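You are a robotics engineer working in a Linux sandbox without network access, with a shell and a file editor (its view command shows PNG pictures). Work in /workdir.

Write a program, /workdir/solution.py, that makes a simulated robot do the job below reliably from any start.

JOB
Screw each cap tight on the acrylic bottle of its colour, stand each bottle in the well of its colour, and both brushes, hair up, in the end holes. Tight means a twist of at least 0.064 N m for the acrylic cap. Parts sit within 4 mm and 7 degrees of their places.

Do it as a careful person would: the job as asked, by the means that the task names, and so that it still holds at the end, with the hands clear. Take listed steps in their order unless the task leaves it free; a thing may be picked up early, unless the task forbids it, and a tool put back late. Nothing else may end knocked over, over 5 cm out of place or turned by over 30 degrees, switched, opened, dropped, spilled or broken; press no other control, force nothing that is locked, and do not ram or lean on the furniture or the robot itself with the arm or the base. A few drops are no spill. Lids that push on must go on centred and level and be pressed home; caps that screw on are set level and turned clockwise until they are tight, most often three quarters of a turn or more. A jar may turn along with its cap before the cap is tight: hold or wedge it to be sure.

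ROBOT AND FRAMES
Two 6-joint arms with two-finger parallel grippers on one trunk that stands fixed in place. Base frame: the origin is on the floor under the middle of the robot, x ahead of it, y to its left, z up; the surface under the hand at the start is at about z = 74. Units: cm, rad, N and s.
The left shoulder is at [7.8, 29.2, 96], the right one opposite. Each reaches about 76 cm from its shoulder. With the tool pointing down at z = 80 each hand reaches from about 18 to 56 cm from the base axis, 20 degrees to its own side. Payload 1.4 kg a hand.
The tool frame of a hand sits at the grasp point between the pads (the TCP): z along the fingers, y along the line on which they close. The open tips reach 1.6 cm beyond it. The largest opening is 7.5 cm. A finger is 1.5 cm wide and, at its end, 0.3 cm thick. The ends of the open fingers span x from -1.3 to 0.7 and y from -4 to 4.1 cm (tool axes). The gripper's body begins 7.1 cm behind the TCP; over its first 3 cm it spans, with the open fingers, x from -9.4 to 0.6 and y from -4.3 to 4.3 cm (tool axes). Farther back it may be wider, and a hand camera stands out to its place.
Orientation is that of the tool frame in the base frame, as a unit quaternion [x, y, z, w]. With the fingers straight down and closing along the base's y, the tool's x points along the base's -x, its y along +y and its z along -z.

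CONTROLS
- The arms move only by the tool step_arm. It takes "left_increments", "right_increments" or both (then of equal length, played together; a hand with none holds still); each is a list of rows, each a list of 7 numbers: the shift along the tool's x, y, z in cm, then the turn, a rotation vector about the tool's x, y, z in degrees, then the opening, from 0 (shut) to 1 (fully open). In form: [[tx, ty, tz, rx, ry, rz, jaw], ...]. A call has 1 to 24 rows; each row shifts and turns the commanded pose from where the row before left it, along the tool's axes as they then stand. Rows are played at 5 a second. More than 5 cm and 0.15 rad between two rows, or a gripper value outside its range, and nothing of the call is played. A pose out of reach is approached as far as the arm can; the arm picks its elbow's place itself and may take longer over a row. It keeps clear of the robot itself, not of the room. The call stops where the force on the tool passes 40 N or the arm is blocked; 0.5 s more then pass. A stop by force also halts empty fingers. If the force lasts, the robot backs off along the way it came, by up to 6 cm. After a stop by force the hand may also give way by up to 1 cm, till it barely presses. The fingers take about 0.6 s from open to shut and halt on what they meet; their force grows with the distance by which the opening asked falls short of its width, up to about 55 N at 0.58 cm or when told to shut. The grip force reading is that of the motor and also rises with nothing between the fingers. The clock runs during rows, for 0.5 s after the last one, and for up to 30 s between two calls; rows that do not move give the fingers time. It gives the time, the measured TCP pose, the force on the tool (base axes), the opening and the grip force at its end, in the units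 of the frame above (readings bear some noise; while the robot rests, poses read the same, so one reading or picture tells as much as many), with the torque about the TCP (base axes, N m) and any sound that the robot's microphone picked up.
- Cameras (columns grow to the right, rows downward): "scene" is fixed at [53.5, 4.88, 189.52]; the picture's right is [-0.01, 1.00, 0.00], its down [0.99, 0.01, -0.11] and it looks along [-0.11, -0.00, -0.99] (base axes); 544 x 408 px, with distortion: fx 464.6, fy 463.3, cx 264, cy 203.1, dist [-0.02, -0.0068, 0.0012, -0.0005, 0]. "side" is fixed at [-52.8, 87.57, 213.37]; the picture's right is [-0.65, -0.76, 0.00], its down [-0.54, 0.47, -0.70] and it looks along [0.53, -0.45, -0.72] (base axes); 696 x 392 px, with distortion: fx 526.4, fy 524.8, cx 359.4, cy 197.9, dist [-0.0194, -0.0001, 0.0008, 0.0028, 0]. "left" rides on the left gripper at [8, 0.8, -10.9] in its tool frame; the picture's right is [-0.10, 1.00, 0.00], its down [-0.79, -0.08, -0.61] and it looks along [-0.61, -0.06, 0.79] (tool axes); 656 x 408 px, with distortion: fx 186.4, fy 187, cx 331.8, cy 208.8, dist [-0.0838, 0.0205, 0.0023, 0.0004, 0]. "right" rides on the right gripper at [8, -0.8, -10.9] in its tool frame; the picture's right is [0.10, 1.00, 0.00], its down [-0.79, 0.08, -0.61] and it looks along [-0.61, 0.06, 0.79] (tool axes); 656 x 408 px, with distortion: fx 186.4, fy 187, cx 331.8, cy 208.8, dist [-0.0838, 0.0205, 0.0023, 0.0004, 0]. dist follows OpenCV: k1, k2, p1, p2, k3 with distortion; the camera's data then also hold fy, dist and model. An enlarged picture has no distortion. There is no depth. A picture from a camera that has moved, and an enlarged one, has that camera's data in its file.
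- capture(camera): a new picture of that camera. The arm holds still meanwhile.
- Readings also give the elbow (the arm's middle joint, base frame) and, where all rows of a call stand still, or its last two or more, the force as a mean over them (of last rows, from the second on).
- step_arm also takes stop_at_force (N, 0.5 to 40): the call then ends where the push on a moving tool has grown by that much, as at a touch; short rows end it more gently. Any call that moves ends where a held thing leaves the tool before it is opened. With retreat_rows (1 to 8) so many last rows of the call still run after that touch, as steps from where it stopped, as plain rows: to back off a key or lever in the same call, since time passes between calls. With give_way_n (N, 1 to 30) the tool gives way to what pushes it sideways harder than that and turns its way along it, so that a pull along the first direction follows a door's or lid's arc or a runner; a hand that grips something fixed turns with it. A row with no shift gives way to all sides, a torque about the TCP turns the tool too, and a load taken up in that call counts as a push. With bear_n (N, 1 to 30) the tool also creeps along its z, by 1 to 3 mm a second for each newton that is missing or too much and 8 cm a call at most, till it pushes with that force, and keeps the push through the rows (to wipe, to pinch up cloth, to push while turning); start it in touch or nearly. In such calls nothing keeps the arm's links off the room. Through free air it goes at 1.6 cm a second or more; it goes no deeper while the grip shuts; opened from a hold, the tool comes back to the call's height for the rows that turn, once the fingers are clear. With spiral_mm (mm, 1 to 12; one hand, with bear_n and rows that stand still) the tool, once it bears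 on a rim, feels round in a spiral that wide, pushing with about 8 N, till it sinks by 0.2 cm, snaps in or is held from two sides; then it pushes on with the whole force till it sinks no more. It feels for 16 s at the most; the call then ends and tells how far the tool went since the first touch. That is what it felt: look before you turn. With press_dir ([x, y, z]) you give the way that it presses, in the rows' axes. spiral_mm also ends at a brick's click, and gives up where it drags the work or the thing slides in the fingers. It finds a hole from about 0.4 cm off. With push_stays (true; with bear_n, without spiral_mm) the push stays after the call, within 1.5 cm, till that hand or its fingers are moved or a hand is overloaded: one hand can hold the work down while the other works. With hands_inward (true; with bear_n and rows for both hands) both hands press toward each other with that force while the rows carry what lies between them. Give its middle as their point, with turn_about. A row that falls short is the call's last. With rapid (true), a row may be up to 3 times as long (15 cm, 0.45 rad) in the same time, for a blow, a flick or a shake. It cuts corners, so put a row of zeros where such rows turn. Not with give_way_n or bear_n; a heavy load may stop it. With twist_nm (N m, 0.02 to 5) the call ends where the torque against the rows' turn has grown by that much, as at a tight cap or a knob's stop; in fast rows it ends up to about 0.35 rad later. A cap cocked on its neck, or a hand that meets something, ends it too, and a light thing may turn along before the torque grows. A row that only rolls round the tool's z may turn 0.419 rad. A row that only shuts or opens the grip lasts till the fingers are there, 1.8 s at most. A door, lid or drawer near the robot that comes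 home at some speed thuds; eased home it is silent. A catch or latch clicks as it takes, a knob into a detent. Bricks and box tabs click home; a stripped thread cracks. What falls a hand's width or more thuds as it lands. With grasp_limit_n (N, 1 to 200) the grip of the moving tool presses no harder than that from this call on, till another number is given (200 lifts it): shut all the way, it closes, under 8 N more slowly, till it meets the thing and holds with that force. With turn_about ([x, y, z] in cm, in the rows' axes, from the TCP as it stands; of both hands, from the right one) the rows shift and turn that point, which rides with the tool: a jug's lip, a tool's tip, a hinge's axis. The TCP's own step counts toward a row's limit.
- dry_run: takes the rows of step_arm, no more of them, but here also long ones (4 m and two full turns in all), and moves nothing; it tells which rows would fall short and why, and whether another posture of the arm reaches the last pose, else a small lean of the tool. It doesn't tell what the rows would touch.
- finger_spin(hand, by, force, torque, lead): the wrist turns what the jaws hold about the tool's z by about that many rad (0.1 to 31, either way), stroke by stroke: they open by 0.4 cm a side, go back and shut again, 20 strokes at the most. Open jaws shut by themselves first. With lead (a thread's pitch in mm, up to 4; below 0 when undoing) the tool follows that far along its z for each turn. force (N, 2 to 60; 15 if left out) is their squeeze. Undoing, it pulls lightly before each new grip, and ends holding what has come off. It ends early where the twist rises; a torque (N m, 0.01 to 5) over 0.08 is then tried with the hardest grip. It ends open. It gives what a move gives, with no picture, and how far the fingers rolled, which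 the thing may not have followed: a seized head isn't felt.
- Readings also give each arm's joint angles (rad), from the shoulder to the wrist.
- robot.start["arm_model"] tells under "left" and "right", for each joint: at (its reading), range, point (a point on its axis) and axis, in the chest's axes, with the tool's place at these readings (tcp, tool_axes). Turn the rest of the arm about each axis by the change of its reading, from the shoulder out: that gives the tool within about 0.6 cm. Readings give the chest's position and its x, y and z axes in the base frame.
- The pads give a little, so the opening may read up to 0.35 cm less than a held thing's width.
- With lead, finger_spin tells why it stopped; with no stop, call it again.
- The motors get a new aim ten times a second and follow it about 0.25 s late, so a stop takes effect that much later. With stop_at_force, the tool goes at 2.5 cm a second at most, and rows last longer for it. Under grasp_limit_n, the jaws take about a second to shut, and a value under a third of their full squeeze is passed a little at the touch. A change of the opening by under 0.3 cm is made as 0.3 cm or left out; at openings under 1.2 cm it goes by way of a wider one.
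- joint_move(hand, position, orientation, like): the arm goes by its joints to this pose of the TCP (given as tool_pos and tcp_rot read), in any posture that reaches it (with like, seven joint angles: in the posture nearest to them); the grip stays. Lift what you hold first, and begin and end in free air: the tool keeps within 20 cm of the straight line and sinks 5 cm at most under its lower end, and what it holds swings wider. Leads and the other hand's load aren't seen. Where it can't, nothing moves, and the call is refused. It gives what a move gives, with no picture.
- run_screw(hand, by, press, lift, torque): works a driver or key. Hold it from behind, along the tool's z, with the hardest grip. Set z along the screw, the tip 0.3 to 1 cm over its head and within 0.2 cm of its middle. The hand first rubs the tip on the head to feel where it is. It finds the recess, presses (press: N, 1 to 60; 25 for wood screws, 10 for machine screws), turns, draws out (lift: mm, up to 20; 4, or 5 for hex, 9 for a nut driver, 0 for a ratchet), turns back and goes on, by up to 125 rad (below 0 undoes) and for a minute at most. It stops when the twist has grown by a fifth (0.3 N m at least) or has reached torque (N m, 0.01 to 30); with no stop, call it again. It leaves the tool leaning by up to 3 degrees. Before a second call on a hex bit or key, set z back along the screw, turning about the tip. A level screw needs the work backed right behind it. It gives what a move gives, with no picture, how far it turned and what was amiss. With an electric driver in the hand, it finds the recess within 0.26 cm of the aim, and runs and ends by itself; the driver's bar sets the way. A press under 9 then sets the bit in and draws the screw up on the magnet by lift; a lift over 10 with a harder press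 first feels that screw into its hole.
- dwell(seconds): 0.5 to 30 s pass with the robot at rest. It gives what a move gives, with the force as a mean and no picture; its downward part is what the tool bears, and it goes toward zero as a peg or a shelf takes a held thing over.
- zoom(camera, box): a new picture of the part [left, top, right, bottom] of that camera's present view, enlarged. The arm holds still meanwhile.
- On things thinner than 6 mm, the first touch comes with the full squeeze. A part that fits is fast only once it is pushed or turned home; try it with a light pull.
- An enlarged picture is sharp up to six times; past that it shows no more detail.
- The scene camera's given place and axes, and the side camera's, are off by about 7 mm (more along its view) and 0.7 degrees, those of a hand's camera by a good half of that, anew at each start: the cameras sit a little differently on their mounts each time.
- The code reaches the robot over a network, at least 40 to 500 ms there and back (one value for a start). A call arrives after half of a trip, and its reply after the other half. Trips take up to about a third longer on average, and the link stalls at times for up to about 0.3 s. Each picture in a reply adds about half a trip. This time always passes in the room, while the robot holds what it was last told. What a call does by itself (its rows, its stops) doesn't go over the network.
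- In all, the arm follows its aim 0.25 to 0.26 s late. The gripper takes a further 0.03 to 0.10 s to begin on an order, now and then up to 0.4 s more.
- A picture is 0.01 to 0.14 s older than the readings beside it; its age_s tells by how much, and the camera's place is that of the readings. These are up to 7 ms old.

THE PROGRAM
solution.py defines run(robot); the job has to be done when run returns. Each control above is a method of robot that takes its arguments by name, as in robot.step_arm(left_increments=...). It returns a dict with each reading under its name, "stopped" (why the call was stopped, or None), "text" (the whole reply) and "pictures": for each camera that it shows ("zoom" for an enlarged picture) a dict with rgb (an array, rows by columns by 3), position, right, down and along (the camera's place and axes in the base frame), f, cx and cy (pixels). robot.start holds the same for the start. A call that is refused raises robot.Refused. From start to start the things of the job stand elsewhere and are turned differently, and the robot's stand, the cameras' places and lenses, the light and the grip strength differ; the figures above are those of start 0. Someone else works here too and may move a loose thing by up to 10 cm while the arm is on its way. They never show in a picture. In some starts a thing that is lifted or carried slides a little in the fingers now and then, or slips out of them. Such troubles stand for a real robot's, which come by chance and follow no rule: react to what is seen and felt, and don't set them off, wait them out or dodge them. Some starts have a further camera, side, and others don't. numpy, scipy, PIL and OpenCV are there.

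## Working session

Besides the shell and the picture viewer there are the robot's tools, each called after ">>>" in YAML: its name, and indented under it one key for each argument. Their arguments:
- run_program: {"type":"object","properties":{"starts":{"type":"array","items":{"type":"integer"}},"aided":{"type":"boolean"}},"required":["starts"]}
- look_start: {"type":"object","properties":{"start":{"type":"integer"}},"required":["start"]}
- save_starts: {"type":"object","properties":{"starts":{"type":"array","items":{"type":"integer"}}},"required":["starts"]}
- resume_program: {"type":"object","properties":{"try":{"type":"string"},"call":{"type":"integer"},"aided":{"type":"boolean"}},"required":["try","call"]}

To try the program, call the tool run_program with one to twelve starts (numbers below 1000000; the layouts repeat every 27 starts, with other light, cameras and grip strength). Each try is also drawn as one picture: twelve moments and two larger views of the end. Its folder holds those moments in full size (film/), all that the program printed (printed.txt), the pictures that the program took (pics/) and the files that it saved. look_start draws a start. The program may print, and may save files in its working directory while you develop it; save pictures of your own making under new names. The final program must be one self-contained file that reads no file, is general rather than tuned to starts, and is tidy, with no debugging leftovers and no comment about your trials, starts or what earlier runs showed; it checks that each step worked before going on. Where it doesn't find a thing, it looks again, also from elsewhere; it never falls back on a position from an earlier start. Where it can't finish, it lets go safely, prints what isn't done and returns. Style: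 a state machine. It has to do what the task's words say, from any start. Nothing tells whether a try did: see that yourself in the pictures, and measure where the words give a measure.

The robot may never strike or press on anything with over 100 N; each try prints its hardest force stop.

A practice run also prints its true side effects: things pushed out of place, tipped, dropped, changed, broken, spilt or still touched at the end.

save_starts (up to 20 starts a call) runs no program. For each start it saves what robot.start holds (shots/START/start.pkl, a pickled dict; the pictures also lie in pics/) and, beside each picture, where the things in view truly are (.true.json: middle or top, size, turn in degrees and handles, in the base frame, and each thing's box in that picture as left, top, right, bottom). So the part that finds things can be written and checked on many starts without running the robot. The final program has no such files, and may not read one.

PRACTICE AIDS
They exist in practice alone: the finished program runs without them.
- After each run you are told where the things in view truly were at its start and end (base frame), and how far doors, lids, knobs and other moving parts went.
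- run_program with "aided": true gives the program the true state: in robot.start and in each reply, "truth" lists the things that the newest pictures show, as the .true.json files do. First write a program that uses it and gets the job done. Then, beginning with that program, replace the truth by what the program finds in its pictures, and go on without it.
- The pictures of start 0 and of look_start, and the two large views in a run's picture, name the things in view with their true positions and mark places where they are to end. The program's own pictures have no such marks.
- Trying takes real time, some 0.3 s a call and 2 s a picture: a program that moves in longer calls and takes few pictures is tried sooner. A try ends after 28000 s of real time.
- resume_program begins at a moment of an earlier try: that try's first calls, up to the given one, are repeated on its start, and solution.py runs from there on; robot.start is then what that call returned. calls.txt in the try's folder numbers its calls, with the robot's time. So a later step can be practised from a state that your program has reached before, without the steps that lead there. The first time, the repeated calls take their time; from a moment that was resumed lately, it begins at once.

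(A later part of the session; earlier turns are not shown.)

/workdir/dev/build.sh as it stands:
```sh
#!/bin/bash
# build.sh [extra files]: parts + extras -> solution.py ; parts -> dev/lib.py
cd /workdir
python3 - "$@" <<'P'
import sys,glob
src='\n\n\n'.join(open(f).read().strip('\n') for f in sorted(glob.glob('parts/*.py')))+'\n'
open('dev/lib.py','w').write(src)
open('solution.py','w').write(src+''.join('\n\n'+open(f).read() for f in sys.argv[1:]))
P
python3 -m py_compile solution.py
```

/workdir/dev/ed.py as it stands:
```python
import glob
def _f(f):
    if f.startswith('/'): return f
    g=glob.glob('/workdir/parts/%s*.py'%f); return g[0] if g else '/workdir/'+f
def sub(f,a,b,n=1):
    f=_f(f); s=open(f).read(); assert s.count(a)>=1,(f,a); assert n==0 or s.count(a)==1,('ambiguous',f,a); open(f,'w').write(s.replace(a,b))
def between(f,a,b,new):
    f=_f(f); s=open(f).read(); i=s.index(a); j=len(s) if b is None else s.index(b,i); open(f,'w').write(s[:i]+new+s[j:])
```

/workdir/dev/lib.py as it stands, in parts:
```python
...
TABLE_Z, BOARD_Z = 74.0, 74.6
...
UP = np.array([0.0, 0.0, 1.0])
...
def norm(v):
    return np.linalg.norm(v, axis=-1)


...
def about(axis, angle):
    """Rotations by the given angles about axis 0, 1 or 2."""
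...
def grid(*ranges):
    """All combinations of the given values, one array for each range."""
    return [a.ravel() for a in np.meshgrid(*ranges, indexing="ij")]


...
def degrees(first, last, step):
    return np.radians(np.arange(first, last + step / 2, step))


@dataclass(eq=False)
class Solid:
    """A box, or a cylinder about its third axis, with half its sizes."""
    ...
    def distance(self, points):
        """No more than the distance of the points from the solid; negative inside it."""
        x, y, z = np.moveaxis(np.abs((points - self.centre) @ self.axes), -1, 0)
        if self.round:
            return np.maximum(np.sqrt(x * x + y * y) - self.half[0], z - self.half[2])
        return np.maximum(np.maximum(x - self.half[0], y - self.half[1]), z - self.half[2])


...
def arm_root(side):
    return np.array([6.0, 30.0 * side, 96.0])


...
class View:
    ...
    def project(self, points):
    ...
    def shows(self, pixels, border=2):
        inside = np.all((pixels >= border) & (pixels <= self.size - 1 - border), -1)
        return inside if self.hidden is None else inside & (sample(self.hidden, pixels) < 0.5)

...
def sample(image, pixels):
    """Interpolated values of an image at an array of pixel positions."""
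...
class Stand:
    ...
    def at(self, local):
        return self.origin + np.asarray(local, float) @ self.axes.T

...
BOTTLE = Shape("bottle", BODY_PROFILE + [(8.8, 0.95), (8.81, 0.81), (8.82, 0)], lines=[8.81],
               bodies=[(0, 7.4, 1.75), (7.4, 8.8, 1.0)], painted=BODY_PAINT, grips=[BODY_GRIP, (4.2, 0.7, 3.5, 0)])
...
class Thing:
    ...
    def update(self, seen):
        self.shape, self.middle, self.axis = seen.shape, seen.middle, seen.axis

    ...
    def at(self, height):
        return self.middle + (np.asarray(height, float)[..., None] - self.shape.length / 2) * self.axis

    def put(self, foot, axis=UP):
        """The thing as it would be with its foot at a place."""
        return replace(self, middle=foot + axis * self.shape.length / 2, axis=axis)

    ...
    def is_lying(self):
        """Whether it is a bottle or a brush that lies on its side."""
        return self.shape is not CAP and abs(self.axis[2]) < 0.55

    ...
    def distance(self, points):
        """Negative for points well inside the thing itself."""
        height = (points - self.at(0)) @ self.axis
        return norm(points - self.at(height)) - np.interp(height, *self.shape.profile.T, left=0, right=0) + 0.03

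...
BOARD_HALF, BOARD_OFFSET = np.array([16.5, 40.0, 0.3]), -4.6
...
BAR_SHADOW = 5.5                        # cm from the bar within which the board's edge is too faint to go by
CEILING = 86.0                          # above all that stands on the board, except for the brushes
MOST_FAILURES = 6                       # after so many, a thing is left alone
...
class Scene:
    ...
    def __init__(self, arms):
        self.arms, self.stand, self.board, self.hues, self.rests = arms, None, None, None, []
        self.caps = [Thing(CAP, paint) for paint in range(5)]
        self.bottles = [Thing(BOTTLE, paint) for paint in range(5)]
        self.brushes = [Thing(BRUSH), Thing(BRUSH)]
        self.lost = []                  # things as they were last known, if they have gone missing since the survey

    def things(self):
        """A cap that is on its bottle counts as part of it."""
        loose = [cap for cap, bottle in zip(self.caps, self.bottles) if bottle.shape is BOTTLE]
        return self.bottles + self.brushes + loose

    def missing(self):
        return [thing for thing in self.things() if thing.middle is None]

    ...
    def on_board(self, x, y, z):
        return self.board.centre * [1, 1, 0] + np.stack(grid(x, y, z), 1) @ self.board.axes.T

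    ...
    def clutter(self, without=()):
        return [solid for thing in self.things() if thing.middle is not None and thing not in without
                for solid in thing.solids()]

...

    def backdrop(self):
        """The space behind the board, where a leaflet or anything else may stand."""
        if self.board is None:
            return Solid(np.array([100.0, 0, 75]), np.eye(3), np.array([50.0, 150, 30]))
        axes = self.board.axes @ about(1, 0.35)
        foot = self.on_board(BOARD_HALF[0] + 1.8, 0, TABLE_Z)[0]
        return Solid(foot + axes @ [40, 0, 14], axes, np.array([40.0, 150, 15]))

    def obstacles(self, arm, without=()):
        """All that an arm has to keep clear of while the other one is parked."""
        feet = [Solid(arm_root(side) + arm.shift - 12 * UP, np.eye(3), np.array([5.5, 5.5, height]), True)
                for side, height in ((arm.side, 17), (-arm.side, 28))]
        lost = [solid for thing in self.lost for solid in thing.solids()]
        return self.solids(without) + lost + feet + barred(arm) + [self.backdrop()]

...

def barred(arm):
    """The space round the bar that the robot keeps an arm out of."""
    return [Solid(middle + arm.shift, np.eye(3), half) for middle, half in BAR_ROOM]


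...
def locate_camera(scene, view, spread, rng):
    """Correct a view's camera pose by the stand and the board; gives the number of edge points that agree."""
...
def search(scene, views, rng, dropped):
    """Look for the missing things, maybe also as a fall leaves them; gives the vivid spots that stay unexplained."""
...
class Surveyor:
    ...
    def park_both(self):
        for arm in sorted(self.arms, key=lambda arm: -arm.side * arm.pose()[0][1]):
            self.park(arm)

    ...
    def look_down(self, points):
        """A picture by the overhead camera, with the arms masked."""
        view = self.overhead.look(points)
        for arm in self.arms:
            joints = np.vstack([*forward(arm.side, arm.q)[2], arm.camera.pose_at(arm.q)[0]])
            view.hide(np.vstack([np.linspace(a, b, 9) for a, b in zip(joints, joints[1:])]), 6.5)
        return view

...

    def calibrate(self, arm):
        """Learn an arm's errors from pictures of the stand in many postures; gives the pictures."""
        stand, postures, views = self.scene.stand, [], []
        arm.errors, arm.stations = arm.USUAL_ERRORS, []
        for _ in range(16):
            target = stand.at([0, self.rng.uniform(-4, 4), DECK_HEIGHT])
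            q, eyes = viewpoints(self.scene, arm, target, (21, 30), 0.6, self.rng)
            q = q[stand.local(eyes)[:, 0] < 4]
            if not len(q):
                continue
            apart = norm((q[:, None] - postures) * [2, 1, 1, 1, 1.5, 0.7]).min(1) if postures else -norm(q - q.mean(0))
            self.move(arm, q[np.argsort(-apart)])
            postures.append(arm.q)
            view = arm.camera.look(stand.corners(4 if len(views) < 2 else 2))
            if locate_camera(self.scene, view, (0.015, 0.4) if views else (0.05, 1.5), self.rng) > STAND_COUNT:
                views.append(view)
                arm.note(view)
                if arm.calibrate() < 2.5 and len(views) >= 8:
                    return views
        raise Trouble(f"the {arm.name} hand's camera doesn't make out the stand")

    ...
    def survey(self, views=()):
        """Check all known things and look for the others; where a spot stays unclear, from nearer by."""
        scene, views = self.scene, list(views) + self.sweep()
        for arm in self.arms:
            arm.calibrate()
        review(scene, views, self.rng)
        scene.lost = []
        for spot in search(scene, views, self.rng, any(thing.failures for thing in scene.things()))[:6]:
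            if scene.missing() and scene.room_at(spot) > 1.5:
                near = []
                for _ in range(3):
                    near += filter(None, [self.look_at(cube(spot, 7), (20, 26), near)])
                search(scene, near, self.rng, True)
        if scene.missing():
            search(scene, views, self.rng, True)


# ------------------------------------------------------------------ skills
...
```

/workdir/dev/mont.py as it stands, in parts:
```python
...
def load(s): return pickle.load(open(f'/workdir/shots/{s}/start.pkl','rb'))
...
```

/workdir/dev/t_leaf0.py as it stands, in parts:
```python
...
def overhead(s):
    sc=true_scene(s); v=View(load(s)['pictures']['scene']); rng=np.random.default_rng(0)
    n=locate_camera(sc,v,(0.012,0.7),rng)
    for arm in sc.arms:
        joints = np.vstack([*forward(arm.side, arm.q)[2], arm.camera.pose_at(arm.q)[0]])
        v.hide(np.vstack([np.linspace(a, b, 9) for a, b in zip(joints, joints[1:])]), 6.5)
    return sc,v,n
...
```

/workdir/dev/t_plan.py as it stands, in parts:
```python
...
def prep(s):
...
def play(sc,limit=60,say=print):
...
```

View /workdir/view/a.png

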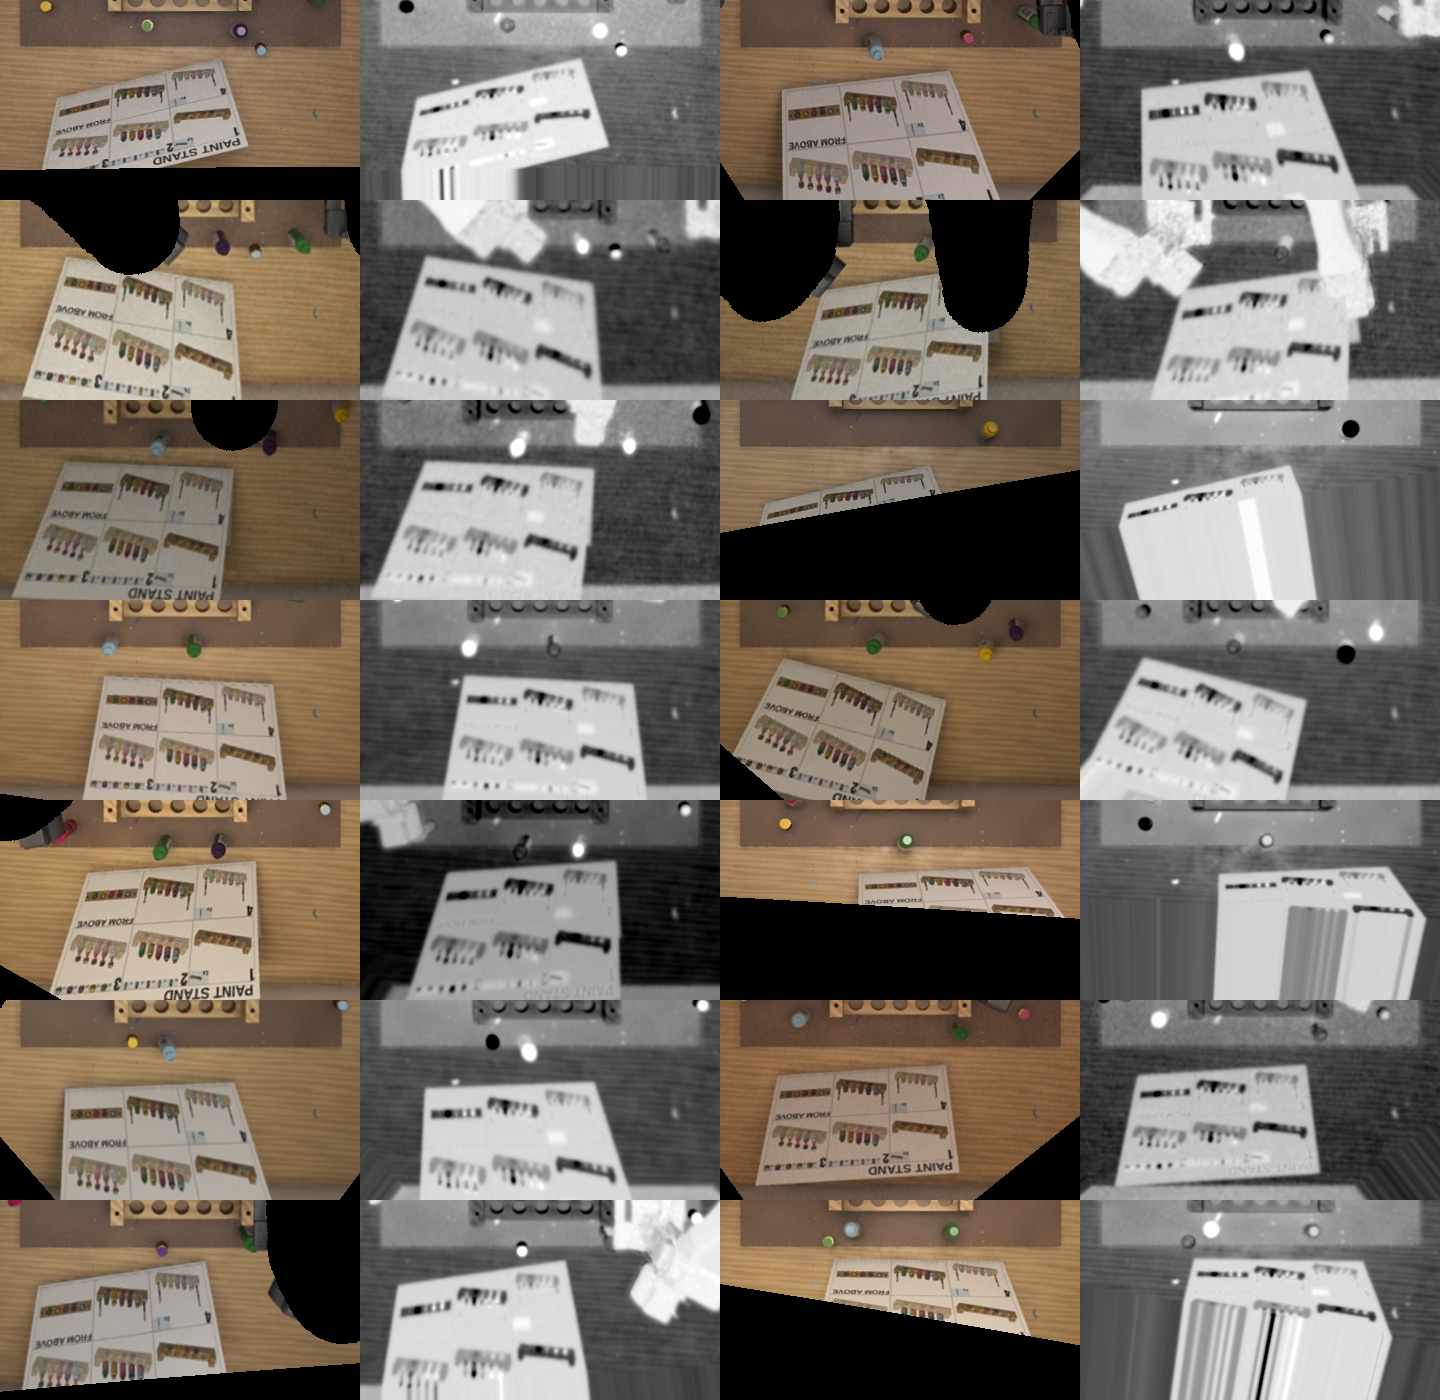

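```bash
cd /workdir; python3 - <<'P'
import sys; sys.path.insert(0,'dev')
from ed import *
sub('60','''CEILING = 86.0 ''','''LEAFLET_HALF, LEAFLET_LEAN = 21.0, 0.35         # half the width of the leaflet behind the board, and its lean
CEILING = 86.0 ''')
sub('60','''        self.lost = []                  # things as they were last known, if they have gone missing since the survey
''','''        self.lost = []                  # things as they were last known, if they have gone missing since the survey
        self.leaflet = None             # the space that it takes up, once it has been measured
''')
between('60','    def backdrop(self):','    def obstacles(',
'''    def backdrop(self):
        """The space behind the board where the leaflet stands or, for all that is known, may stand."""
        if self.board is None:
            return Solid(np.array([100.0, 0, 75]), np.eye(3), np.array([50.0, 150, 30]))
        return self.leaflet or leaning_wall(self.on_board(BOARD_HALF[0] + 1.8, 0, TABLE_Z)[0], self.stand.yaw, 150)

    def is_behind_board(self, thing):
        return thing.middle is not None and self.backdrop().distance(thing.at([0, thing.shape.length])).min() < 1.0

''')
sub('60','''def barred(arm):''','''def leaning_wall(foot, yaw, half_width):
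    """The space behind a face that leans back like the leaflet's."""
    axes = about(2, yaw) @ about(1, LEAFLET_LEAN)
    return Solid(foot + axes @ [40, 0, 14], axes, np.array([40.0, half_width, 15]))


def barred(arm):''')
sub('80','''@dataclass
class Sighting:''','''def fit_leaflet(scene, view):
    """The space of the leaflet, with a margin, if a view shows its white face plainly against the table."""
    def paleness(yaw, inset):
        foot = np.stack(grid(0, np.linspace(-0.97, 0.97, 20) * LEAFLET_HALF, inset), 1)
        sides = np.stack(grid(0, [inset - LEAFLET_HALF, LEAFLET_HALF - inset], np.arange(1, 11, 2)), 1)
        rim = np.vstack([foot, sides]) @ (about(2, yaw) @ about(1, LEAFLET_LEAN)).T
        if inset < 0:
            rim[:20] = foot[:, [2, 1, 0]] @ about(2, yaw).T
        pixels = view.project(feet[:, None] + rim)
        return np.where(view.shows(pixels), sample(view.tint, pixels)[..., 1], np.nan)

    feet = scene.on_board(BOARD_HALF[0] + np.arange(1, 18, 0.3), np.arange(-24, 24, 0.6), TABLE_Z)
    yaws = scene.stand.yaw + degrees(-24, 24, 1)
    merits = np.array([np.nan_to_num(paleness(yaw, 0.5) - paleness(yaw, -0.5)).clip(-0.25, 0.25).mean(1)
                       for yaw in yaws])
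    turn, place = np.unravel_index(merits.argmax(), merits.shape)
    return feet[place], yaws[turn], merits


@dataclass
class Sighting:''')
P
dev/build.sh; cat > dev/t_leaf.py <<'P'
import sys,time; sys.path.insert(0,'/workdir/dev')
from t_leaf0 import *
ims=[]
for s in range(40):
    sc,v,n=overhead(s); t0=time.time()
    foot,yaw,m=fit_leaflet(sc,v); dt=time.time()-t0
    T=[t for f in glob.glob('/workdir/shots/%d/pics/*.true.json'%s) for j in [json.load(open(f))] for t in (j if isinstance(j,list) else j['things']) if 'leaflet' in t['name']]
    e=''
    if T:
        ty=np.radians(T[0]['yaw']+90); tf=np.array(T[0]['centre'])-about(2,ty)@[9.65,0,13.3]; e=(foot-tf)@about(2,ty),round(np.degrees(yaw-ty),1)
    feet=sc.on_board(BOARD_HALF[0] + np.arange(1, 18, 0.3), np.arange(-24, 24, 0.6), TABLE_Z)
    far=np.abs(((feet-foot)@about(2,yaw))[:,:2]/[1.5,3]).max(1)>1
    print(s,n,(foot-sc.board.centre)@sc.board.axes-[16.5,0,0],'%.0f merit %.3f second %.3f  %.1fs'%(np.degrees(yaw-sc.stand.yaw),m.max(),m[:,far].max(),dt),e)
    c=foot+np.array([(0,-21,0),(0,21,0),(0,21,28.2),(0,-21,28.2)])@(about(2,yaw)@about(1,.35)).T
    im=v.rgb[:,:,::-1].copy(); cv2.polylines(im,[v.project(c).round().astype(np.int32)],True,(0,0,255),1); ims.append(cv2.resize(im,(320,240),interpolation=cv2.INTER_AREA))
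cv2.imwrite('/workdir/view/a.png',np.vstack([np.hstack(ims[i:i+6]) for i in range(0,30,6)]))
P
python3 dev/t_leaf.py
```

```text
0 518 [  7.9 -10.2  -0.3] 14 merit 0.195 second 0.121  0.9s 
1 512 [ 7.  -7.2 -0.3] 1 merit 0.208 second 0.135  0.9s 
2 573 [ 8.2 -9.  -0.3] 6 merit 0.232 second 0.151  0.9s 
3 537 [ 7.  -6.6 -0.3] -3 merit 0.193 second 0.112  0.9s 
4 478 [ 5.8 -7.8 -0.3] -9 merit 0.173 second 0.101  0.9s (array([0.13, 0.01, 0.  ]), np.float64(0.0))
5 506 [ 6.4  1.2 -0.3] -5 merit 0.165 second 0.101  0.9s 
6 0 [ 7.9  1.8 -0.3] 8 merit 0.132 second 0.110  0.9s (array([-1.01, -0.42,  0.  ]), np.float64(0.0))
7 526 [ 9.4  6.  -0.3] -10 merit 0.224 second 0.159  0.9s 
8 499 [ 4.6 -7.2 -0.3] -3 merit 0.226 second 0.141  0.9s 
9 458 [10.  -7.8 -0.3] -4 merit 0.204 second 0.129  0.9s 
10 533 [  9.7 -13.2  -0.3] 13 merit 0.178 second 0.114  0.9s 
11 537 [ 6.1 10.8 -0.3] -11 merit 0.170 second 0.103  0.9s 
12 564 [ 8.2  1.8 -0.3] -3 merit 0.223 second 0.141  0.9s 
13 525 [ 8.5 12.  -0.3] -2 merit 0.188 second 0.106  0.8s 
14 529 [ 8.2 -9.  -0.3] -14 merit 0.211 second 0.130  0.9s 
15 524 [ 5.8 -9.6 -0.3] 4 merit 0.175 second 0.111  0.9s 
16 565 [ 4.9 -1.8 -0.3] 4 merit 0.225 second 0.142  0.9s 
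17 487 [ 7.   6.  -0.3] -7 merit 0.226 second 0.140  0.9s 
18 526 [ 6.1 10.2 -0.3] 3 merit 0.184 second 0.118  0.9s 
19 571 [10.6 -1.2 -0.3] 7 merit 0.240 second 0.150  0.9s 
20 553 [ 9.7 -7.8 -0.3] 2 merit 0.233 second 0.138  0.9s 
21 452 [  6.4 -12.   -0.3] 12 merit 0.176 second 0.103  0.9s (array([0.06, 0.1 , 0.  ]), np.float64(0.0))
22 536 [ 5.8 -9.6 -0.3] 4 merit 0.213 second 0.132  0.9s 
23 0 [ 3.4 -9.6 -0.3] 4 merit 0.141 second 0.100  0.9s (array([-0.36,  0.37,  0.  ]), np.float64(-1.0))
24 550 [  6.4 -14.4  -0.3] 8 merit 0.241 second 0.149  1.2s 
25 437 [ 4.3  3.6 -0.3] -6 merit 0.168 second 0.155  1.1s (array([ 0.02, -1.21,  0.  ]), np.float64(0.0))
26 478 [ 3.4  4.2 -0.3] -1 merit 0.181 second 0.114  0.8s (array([-0.01, -0.28,  0.  ]), np.float64(0.0))
27 513 [  7.9 -10.2  -0.3] 14 merit 0.166 second 0.104  0.9s 
28 0 [ 6.4 -4.8 -0.3] 1 merit 0.233 second 0.144  0.9s 
29 524 [ 8.2 -9.  -0.3] 7 merit 0.180 second 0.105  0.8s 
30 520 [ 7.  -6.  -0.3] -3 merit 0.180 second 0.107  0.8s 
31 0 [ 7.6 -8.4 -0.3] -7 merit 0.123 second 0.102  0.8s 
32 511 [ 6.4  1.2 -0.3] -4 merit 0.178 second 0.108  0.9s 
33 449 [ 8.8  3.  -0.3] 8 merit 0.146 second 0.119  0.9s (array([0.05, 0.64, 0.  ]), np.float64(0.0))
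34 568 [ 9.4  6.  -0.3] -10 merit 0.236 second 0.149  1.0s 
35 551 [ 4.6 -7.2 -0.3] -3 merit 0.232 second 0.144  0.8s 
36 0 [10.3 -8.4 -0.3] -5 merit 0.196 second 0.133  0.9s 
37 571 [  9.7 -13.2  -0.3] 13 merit 0.235 second 0.145  0.8s 
38 571 [ 6.1 10.8 -0.3] -11 merit 0.188 second 0.117  0.9s 
39 579 [ 8.2  1.8 -0.3] -3 merit 0.216 second 0.134  0.8s 
```

View /workdir/view/a.png

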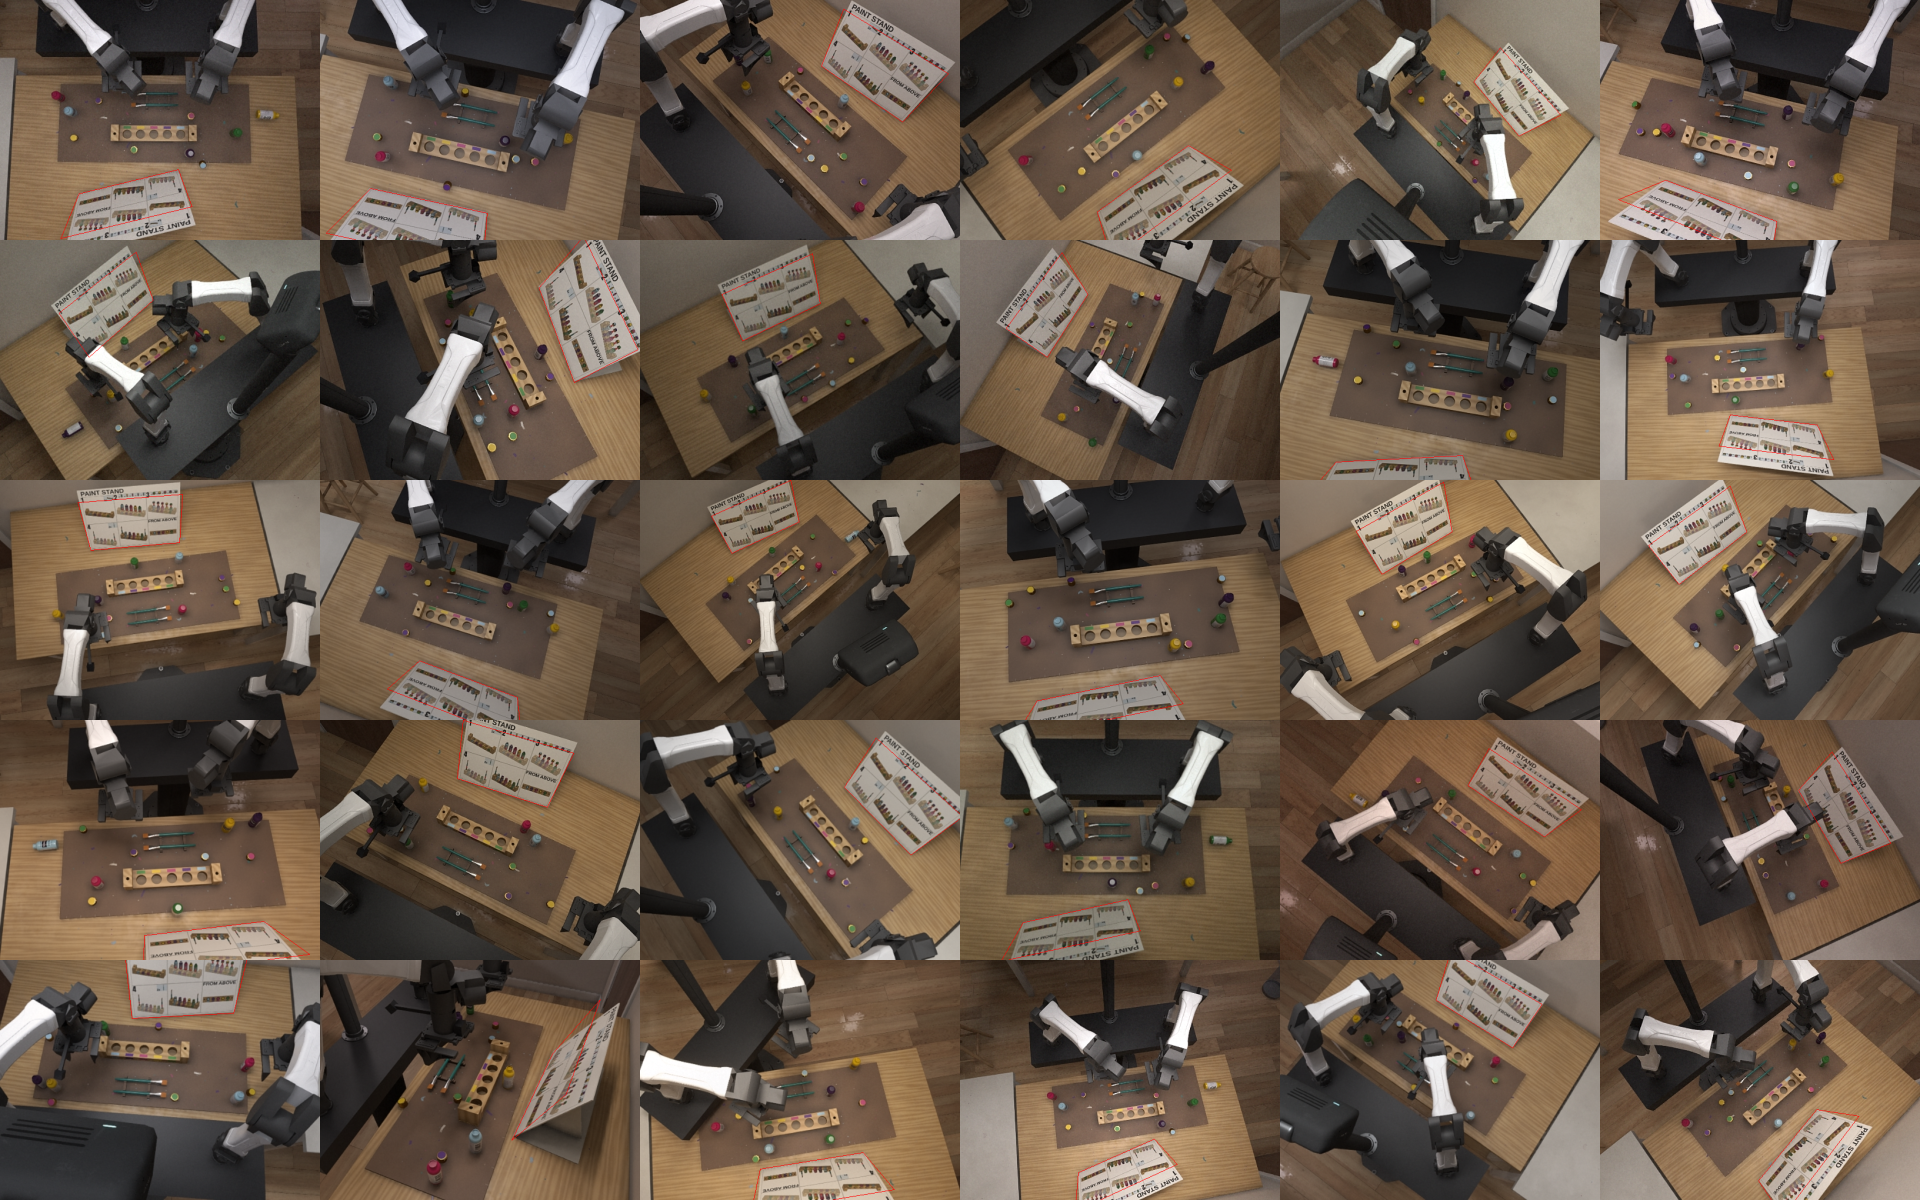

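```bash
cd /workdir; python3 - <<'P'
import sys; sys.path.insert(0,'dev')
from ed import *
between('80','def fit_leaflet(','@dataclass\nclass Sighting:','''def fit_leaflet(scene, view):
    """The space of the leaflet, with a margin, if a view shows its pale face plainly against the table; else None."""
    def paleness(yaw, inset):
        foot = np.stack(grid(inset, np.linspace(-0.97, 0.97, 20) * LEAFLET_HALF, 0), 1)
        sides = np.stack(grid(0, [inset - LEAFLET_HALF, LEAFLET_HALF - inset], [1, 2, 4, 6]), 1)
        pixels = view.project(feet[:, None] + np.vstack([foot, sides @ about(1, LEAFLET_LEAN).T]) @ about(2, yaw).T)
        return np.where(view.shows(pixels), sample(view.tint, pixels)[..., 1], np.nan)

    feet = scene.on_board(BOARD_HALF[0] + np.arange(1, 18, 0.3), np.arange(-24, 24, 0.6), TABLE_Z)
    yaws = scene.stand.yaw + degrees(-24, 24, 1)
    steps = np.array([np.nan_to_num(paleness(yaw, 0.5) - paleness(yaw, -0.5)).clip(-0.25, 0.25).mean(1)
                      for yaw in yaws])
    turn, place = np.unravel_index(steps.argmax(), steps.shape)
    if steps.max() < 0.13:
        return None
    return leaning_wall(feet[place] - 0.6 * about(2, yaws[turn])[:, 0], yaws[turn], LEAFLET_HALF + 1.8)


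''')
sub('85','''            search(scene, views, self.rng, True)
''' if False else '''        if scene.missing():
            search(scene, views, self.rng, True)''','''        if scene.missing():
            search(scene, views, self.rng, True)
        if any(scene.is_behind_board(thing) for thing in scene.things()):
            self.find_leaflet()''')
sub('85','''    def calibrate(self, arm):''','''    def find_leaflet(self):
        """Measure where the leaflet stands, which opens the rest of the space behind the board to the hands."""
        scene = self.scene
        self.park_both()
        view = self.look_down(scene.on_board([-5, BOARD_HALF[0] + 18], [-42, 42], TABLE_Z))
        locate_camera(scene, view, (0.002, 0.15), self.rng)
        scene.leaflet = fit_leaflet(scene, view)

    def calibrate(self, arm):''')
P
dev/build.sh; cat > dev/t_leaf.py <<'P'
import sys,time; sys.path.insert(0,'/workdir/dev')
from t_leaf0 import *
for s in range(40):
    sc,v,n=overhead(s); L=fit_leaflet(sc,v)
    if L is None: print(s,n,None); continue
    foot=L.centre-L.axes@[40,0,14]; yaw=np.arctan2(L.axes[1,0],L.axes[0,0])
    T=[t for f in glob.glob('/workdir/shots/%d/pics/*.true.json'%s) for j in [json.load(open(f))] for t in (j if isinstance(j,list) else j['things']) if 'leaflet' in t['name']]
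    e=''
    if T:
        ty=np.radians(T[0]['yaw']+90); tf=np.array(T[0]['centre'])-about(2,ty)@[9.65,0,13.3]; e=(foot-tf)@about(2,ty),round(np.degrees(yaw-ty),1)
    print(s,n,(foot-sc.board.centre)@sc.board.axes-[16.5,0,0],'%.0f'%(np.degrees(yaw-sc.stand.yaw)),e)
P
python3 dev/t_leaf.py
cat > dev/t_behind.py <<'P'
import sys,time; sys.path.insert(0,'/workdir/dev')
from t_plan import *
from t_leaf0 import overhead
rng=np.random.default_rng(int(sys.argv[1]))
for s in map(int,sys.argv[2:]):
    sc0,v,n=overhead(s); L=fit_leaflet(sc0,v)
    if L is None: continue
    done=0
    for trial in range(3000):
        if done>=3: break
        if trial==0 or fresh: sc=prep(s); fresh=False
        t=(sc.caps+sc.bottles)[rng.integers(10)]
        if t.is_lying(): continue
        a=rng.uniform(0,2*np.pi); p=t.middle+rng.uniform(4,10)*np.array([np.cos(a),np.sin(a),0]); p[2]=TABLE_Z
        l=(p-sc.board.centre)@sc.board.axes
        if l[0]<16.5+t.shape.radius or L.distance(p)<t.shape.radius+0.2: continue
        if min(o.distance(p+UP) for o in sc.clutter([t]))<t.shape.radius+0.7: continue
        t.update(t.put(p)); fresh=True; done+=1
        assert sc.is_behind_board(t); sc.leaflet=L
        for o in sc.things():
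            if o.paint!=t.paint: o.failures=MOST_FAILURES*(norm(o.middle-p)>22)
        for o in sc.brushes: o.failures=99
        log=[]; t0=time.time(); job=object.__new__(Job); job.scene=sc
        n,u=play(sc,14,lambda *a: log.append(' '.join(map(str,a))))
        b=sc.bottles[t.paint]; ok=b.shape is not BOTTLE
        print(s,t.shape.name,t.paint,p,'beyond %.1f leaflet %.1f reach %.0f'%(l[0]-16.5,L.distance(p)+.6,min(norm((p-arm_root(k))[:2]) for k in(1,-1))),'OK' if ok else 'FAIL',sum('TROUBLE' in x for x in log),'%.0fs'%(time.time()-t0),flush=True)
        if not ok: print('\n'.join(log[:3]))
P
(python3 dev/t_behind.py 0 0 1 2 3 4 5 7 8 9 10 11 12 33 > /tmp/b0.txt 2>&1 & python3 dev/t_behind.py 1 13 14 15 16 17 18 19 20 21 22 24 25 26 > /tmp/b1.txt 2>&1; wait); grep -v "make room" /tmp/b0.txt /tmp/b1.txt -h
```

```text
0 518 [  7.32 -10.35  -0.3 ] 14 
1 512 [ 6.1  -7.21 -0.3 ] 1 
2 573 [ 7.6  -9.07 -0.3 ] 7 
3 537 [ 6.4  -6.57 -0.3 ] -3 
4 478 [ 5.21 -7.71 -0.3 ] -9 (array([-0.47,  0.01,  0.  ]), np.float64(0.0))
5 506 [ 5.8   1.25 -0.3 ] -5 
6 0 [ 7.31  1.72 -0.3 ] 8 (array([-1.61, -0.42,  0.  ]), np.float64(0.0))
7 526 [ 8.51  6.1  -0.3 ] -10 
8 499 [ 4.   -7.17 -0.3 ] -3 
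9 458 [ 9.4  -7.76 -0.3 ] -4 
10 533 [  8.82 -13.33  -0.3 ] 13 
11 537 [ 5.51 10.91 -0.3 ] -11 
12 564 [ 7.6   1.83 -0.3 ] -3 
13 525 [ 7.6  12.02 -0.3 ] -2 
14 529 [ 7.32 -8.85 -0.3 ] -14 
15 524 [ 4.9  -9.64 -0.3 ] 4 
16 565 [ 4.3  -1.84 -0.3 ] 4 
17 487 [ 6.4   6.07 -0.3 ] -7 
18 526 [ 5.5  10.17 -0.3 ] 3 
19 571 [10.   -1.27 -0.3 ] 7 
20 553 [ 9.1  -7.82 -0.3 ] 2 
21 452 [  5.81 -12.12  -0.3 ] 12 (array([-0.54,  0.1 ,  0.  ]), np.float64(-0.0))
22 536 [ 5.2  -9.64 -0.3 ] 4 
23 0 [ 2.5  -9.65 -0.3 ] 5 (array([-1.25,  0.4 ,  0.  ]), np.float64(0.0))
24 550 [  5.81 -14.48  -0.3 ] 8 
25 437 [ 3.7   4.26 -0.3 ] -6 (array([-0.64, -0.62,  0.  ]), np.float64(0.0))
26 478 [ 2.8   4.21 -0.3 ] -1 (array([-0.61, -0.28,  0.  ]), np.float64(0.0))
27 513 [  7.32 -10.35  -0.3 ] 14 
28 0 [ 5.8  -4.81 -0.3 ] 1 
29 524 [ 7.6  -9.07 -0.3 ] 7 
30 520 [ 6.4  -6.57 -0.3 ] -3 
31 0 None
32 511 [ 5.8   1.25 -0.3 ] -5 
33 449 [ 7.91  2.92 -0.3 ] 8 (array([-0.85,  0.68,  0.  ]), np.float64(0.0))
34 568 [ 8.81  6.1  -0.3 ] -10 
35 551 [ 4.   -7.78 -0.3 ] -2 
36 0 [10.   -8.96 -0.3 ] -4 
37 571 [  9.12 -13.33  -0.3 ] 13 
38 571 [ 5.51 10.91 -0.3 ] -11 
39 579 [ 7.6   1.83 -0.3 ] -3 
0 cap 4 [64.77 23.74 74.  ] beyond 5.3 leaflet 8.5 reach 59 OK 0 4s
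0 cap 0 [62.91 -2.71 74.  ] beyond 3.4 leaflet 3.1 reach 63 OK 0 4s
0 cap 4 [64.21 20.48 74.  ] beyond 4.7 leaflet 5.4 reach 59 OK 0 4s
1 cap 3 [63.49  7.96 74.  ] beyond 4.0 leaflet 2.4 reach 62 OK 0 2s
1 cap 3 [63.38 -1.33 74.  ] beyond 3.9 leaflet 2.6 reach 64 OK 0 7s
1 bottle 2 [ 61.98 -18.2   74.  ] beyond 2.5 leaflet 4.2 reach 57 OK 0 6s
2 cap 2 [61.12 12.66 74.  ] beyond 1.6 leaflet 4.0 reach 58 OK 0 5s
2 bottle 4 [62.96  1.12 74.  ] beyond 3.5 leaflet 3.6 reach 64 OK 0 4s
2 bottle 4 [61.29 -1.09 74.  ] beyond 1.8 leaflet 5.4 reach 62 OK 0 4s
3 cap 3 [66.65 -4.41 74.  ] beyond 2.1 leaflet 4.5 reach 66 FAIL 0 2s
     bottle3 l cost 1.46 lean 0 th -0 from [54.3 41.  79. ] -> [43.  33.  74.6] 
3 bottle 4 [68.47  0.29 74.  ] beyond 4.0 leaflet 3.1 reach 69 FAIL 0 0s

3 bottle 4 [69.16  6.52 74.  ] beyond 4.7 leaflet 2.7 reach 67 OK 0 4s
4 bottle 3 [57.69 22.11 74.  ] beyond 3.2 leaflet 5.7 reach 52 FAIL 0 2s
     bottle3 l cost 1.67 lean 20 th 20 from [57.69 22.11 78.41] -> [41.  32.  74.6] 
4 bottle 3 [58.43 23.56 74.  ] beyond 3.9 leaflet 5.2 reach 53 FAIL 0 2s
     bottle3 l cost 1.67 lean 20 th 20 from [58.43 23.56 78.41] -> [41.  32.  74.6] 
4 bottle 0 [56.36 36.72 74.  ] beyond 1.9 leaflet 13.3 reach 51 OK 0 5s
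5 bottle 0 [63.33 12.63 74.  ] beyond 3.8 leaflet 4.0 reach 60 OK 0 9s
5 bottle 0 [61.99 21.01 74.  ] beyond 2.5 leaflet 5.9 reach 57 OK 0 8s
5 bottle 0 [63.2  17.87 74.  ] beyond 3.7 leaflet 4.5 reach 58 OK 0 8s
7 cap 3 [62.45 -9.88 74.  ] beyond 3.0 leaflet 3.5 reach 60 OK 0 6s
7 cap 3 [63.11 -4.84 74.  ] beyond 3.6 leaflet 3.7 reach 62 OK 0 6s
7 bottle 3 [64.15  5.07 74.  ] beyond 4.6 leaflet 4.3 reach 63 OK 0 4s
8 bottle 3 [66.87 27.95 74.  ] beyond 2.4 leaflet 4.8 reach 61 OK 0 4s
8 bottle 3 [66.5  24.17 74.  ] beyond 2.0 leaflet 3.6 reach 61 OK 0 5s
8 bottle 3 [66.71 31.53 74.  ] beyond 2.2 leaflet 8.4 reach 61 OK 0 4s
9 cap 3 [58.87 -8.65 74.  ] beyond 4.4 leaflet 4.7 reach 57 OK 0 3s
9 cap 3 [57.17 -1.19 74.  ] beyond 2.7 leaflet 6.8 reach 59 OK 0 3s
9 cap 3 [61.46 -1.34 74.  ] beyond 7.0 leaflet 2.8 reach 62 OK 0 3s
10 bottle 1 [63.06 32.08 74.  ] beyond 3.6 leaflet 15.4 reach 57 OK 0 3s
10 bottle 1 [61.3  36.61 74.  ] beyond 1.8 leaflet 20.2 reach 56 OK 0 4s
10 bottle 1 [64.86 29.78 74.  ] beyond 5.4 leaflet 12.8 reach 59 OK 0 4s
11 cap 0 [ 74.6  -29.97  74.  ] beyond 5.1 leaflet 16.0 reach 69 FAIL 0 1s
     bottle0 r cost 2.23 lean 40 th 40 from [64.7 -8.4 79. ] -> [ 46.  -26.   74.6] 
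11 cap 0 [ 72.7  -30.92  74.  ] beyond 3.2 leaflet 17.3 reach 67 OK 0 9s
11 cap 0 [ 73.82 -27.01  74.  ] beyond 4.3 leaflet 13.3 reach 68 FAIL 0 1s
     bottle0 r cost 2.22 lean 40 th 40 from [64.7 -8.4 79. ] -> [ 46.  -26.   74.6] 
12 bottle 0 [74.25  2.53 74.  ] beyond 4.7 leaflet 3.2 reach 74 FAIL 0 0s

12 bottle 0 [74.42  5.46 74.  ] beyond 4.9 leaflet 3.1 reach 73 FAIL 0 0s

12 bottle 0 [74.51  8.82 74.  ] beyond 5.0 leaflet 3.2 reach 72 FAIL 0 0s

33 bottle 0 [54.26 12.79 74.  ] beyond 4.8 leaflet 3.3 reach 51 OK 0 3s
33 bottle 0 [52.85 13.7  74.  ] beyond 3.3 leaflet 4.5 reach 50 OK 0 5s
33 bottle 0 [52.37 21.   74.  ] beyond 2.9 leaflet 4.0 reach 47 OK 0 5s
13 cap 3 [ 68.66 -20.43  74.  ] beyond 4.2 leaflet 8.4 reach 63 OK 0 5s
13 cap 3 [ 66.2  -10.83  74.  ] beyond 1.7 leaflet 5.5 reach 63 FAIL 0 2s
     bottle3 l cost 1.35 lean 0 th -0 from [32.6 14.7 79. ] -> [47.  22.  74.6] 
13 cap 3 [ 67.65 -26.5   74.  ] beyond 3.2 leaflet 14.5 reach 62 OK 0 5s
14 bottle 0 [ 69.04 -13.97  74.  ] beyond 4.5 leaflet 3.6 reach 65 OK 0 2s
14 bottle 0 [ 66.7  -13.76  74.  ] beyond 2.2 leaflet 5.7 reach 63 OK 0 2s
14 bottle 1 [72.77 18.42 74.  ] beyond 8.3 leaflet 11.3 reach 68 OK 0 7s
15 cap 2 [62.22 18.31 74.  ] beyond 2.7 leaflet 12.8 reach 57 OK 0 2s
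15 cap 2 [61.08 21.82 74.  ] beyond 1.6 leaflet 16.4 reach 56 OK 0 2s
15 cap 2 [61.75 19.42 74.  ] beyond 2.3 leaflet 14.0 reach 57 OK 0 2s
16 bottle 2 [ 67.35 -32.12  74.  ] beyond 2.9 leaflet 3.5 reach 61 OK 0 8s
16 bottle 2 [ 66.96 -40.15  74.  ] beyond 2.5 leaflet 8.9 reach 62 OK 0 7s
16 bottle 2 [ 66.71 -39.27  74.  ] beyond 2.2 leaflet 8.0 reach 61 OK 0 7s
17 cap 0 [ 61.43 -13.87  74.  ] beyond 1.9 leaflet 2.7 reach 58 OK 0 4s
17 bottle 1 [61.49  6.05 74.  ] beyond 2.0 leaflet 4.9 reach 60 OK 0 6s
17 cap 0 [ 61.68 -13.58  74.  ] beyond 2.2 leaflet 2.5 reach 58 OK 0 4s
18 cap 1 [ 68.48 -35.72  74.  ] beyond 4.0 leaflet 16.6 reach 63 OK 0 3s
18 cap 1 [ 66.84 -31.61  74.  ] beyond 2.3 leaflet 12.4 reach 61 OK 0 3s
18 cap 1 [ 66.21 -36.41  74.  ] beyond 1.7 leaflet 17.1 reach 61 OK 0 3s
19 bottle 2 [ 67.41 -14.73  74.  ] beyond 2.9 leaflet 9.1 reach 63 OK 0 8s
19 bottle 1 [67.47 34.63 74.  ] beyond 3.0 leaflet 11.3 reach 62 OK 0 5s
19 bottle 4 [ 66.76 -16.1   74.  ] beyond 2.3 leaflet 9.9 reach 62 OK 0 10s
20 cap 1 [ 71.01 -17.7   74.  ] beyond 6.5 leaflet 3.3 reach 66 FAIL 0 0s

20 cap 1 [ 66.98 -21.72  74.  ] beyond 2.5 leaflet 7.2 reach 62 OK 0 5s
20 cap 1 [68.4  -6.97 74.  ] beyond 3.9 leaflet 5.4 reach 67 FAIL 0 0s

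21 cap 4 [58.52 19.4  74.  ] beyond 4.0 leaflet 11.0 reach 54 OK 0 6s
21 cap 2 [59.76 16.45 74.  ] beyond 5.3 leaflet 7.8 reach 55 OK 0 3s
21 cap 4 [56.67 19.39 74.  ] beyond 2.2 leaflet 11.3 reach 52 OK 0 6s
22 bottle 0 [61.84 18.44 74.  ] beyond 2.3 leaflet 8.0 reach 57 OK 0 6s
22 bottle 0 [63.36 17.48 74.  ] beyond 3.9 leaflet 6.9 reach 59 OK 0 6s
22 bottle 0 [62.77 14.9  74.  ] beyond 3.3 leaflet 4.4 reach 59 OK 0 6s
24 cap 3 [ 57.5  -10.52  74.  ] beyond 3.0 leaflet 2.4 reach 55 OK 0 3s
24 bottle 0 [58.13 18.93 74.  ] beyond 3.6 leaflet 13.2 reach 53 OK 0 4s
24 bottle 0 [57.44 13.54 74.  ] beyond 2.9 leaflet 7.9 reach 54 OK 0 5s
25 bottle 4 [ 56.4  -21.72  74.  ] beyond 1.9 leaflet 6.8 reach 51 OK 0 6s
25 bottle 4 [ 56.98 -18.67  74.  ] beyond 2.5 leaflet 3.7 reach 52 OK 0 6s
25 bottle 4 [ 57.2  -22.56  74.  ] beyond 2.7 leaflet 7.6 reach 52 OK 0 6s
26 cap 0 [ 37.25 -42.41  74.  ] beyond 1.8 leaflet 8.7 reach 34 OK 0 2s
26 cap 0 [ 44.81 -42.89  74.  ] beyond 7.5 leaflet 3.5 reach 41 OK 0 2s
26 cap 0 [ 41.61 -38.25  74.  ] beyond 1.9 leaflet 2.6 reach 37 OK 0 4s
```

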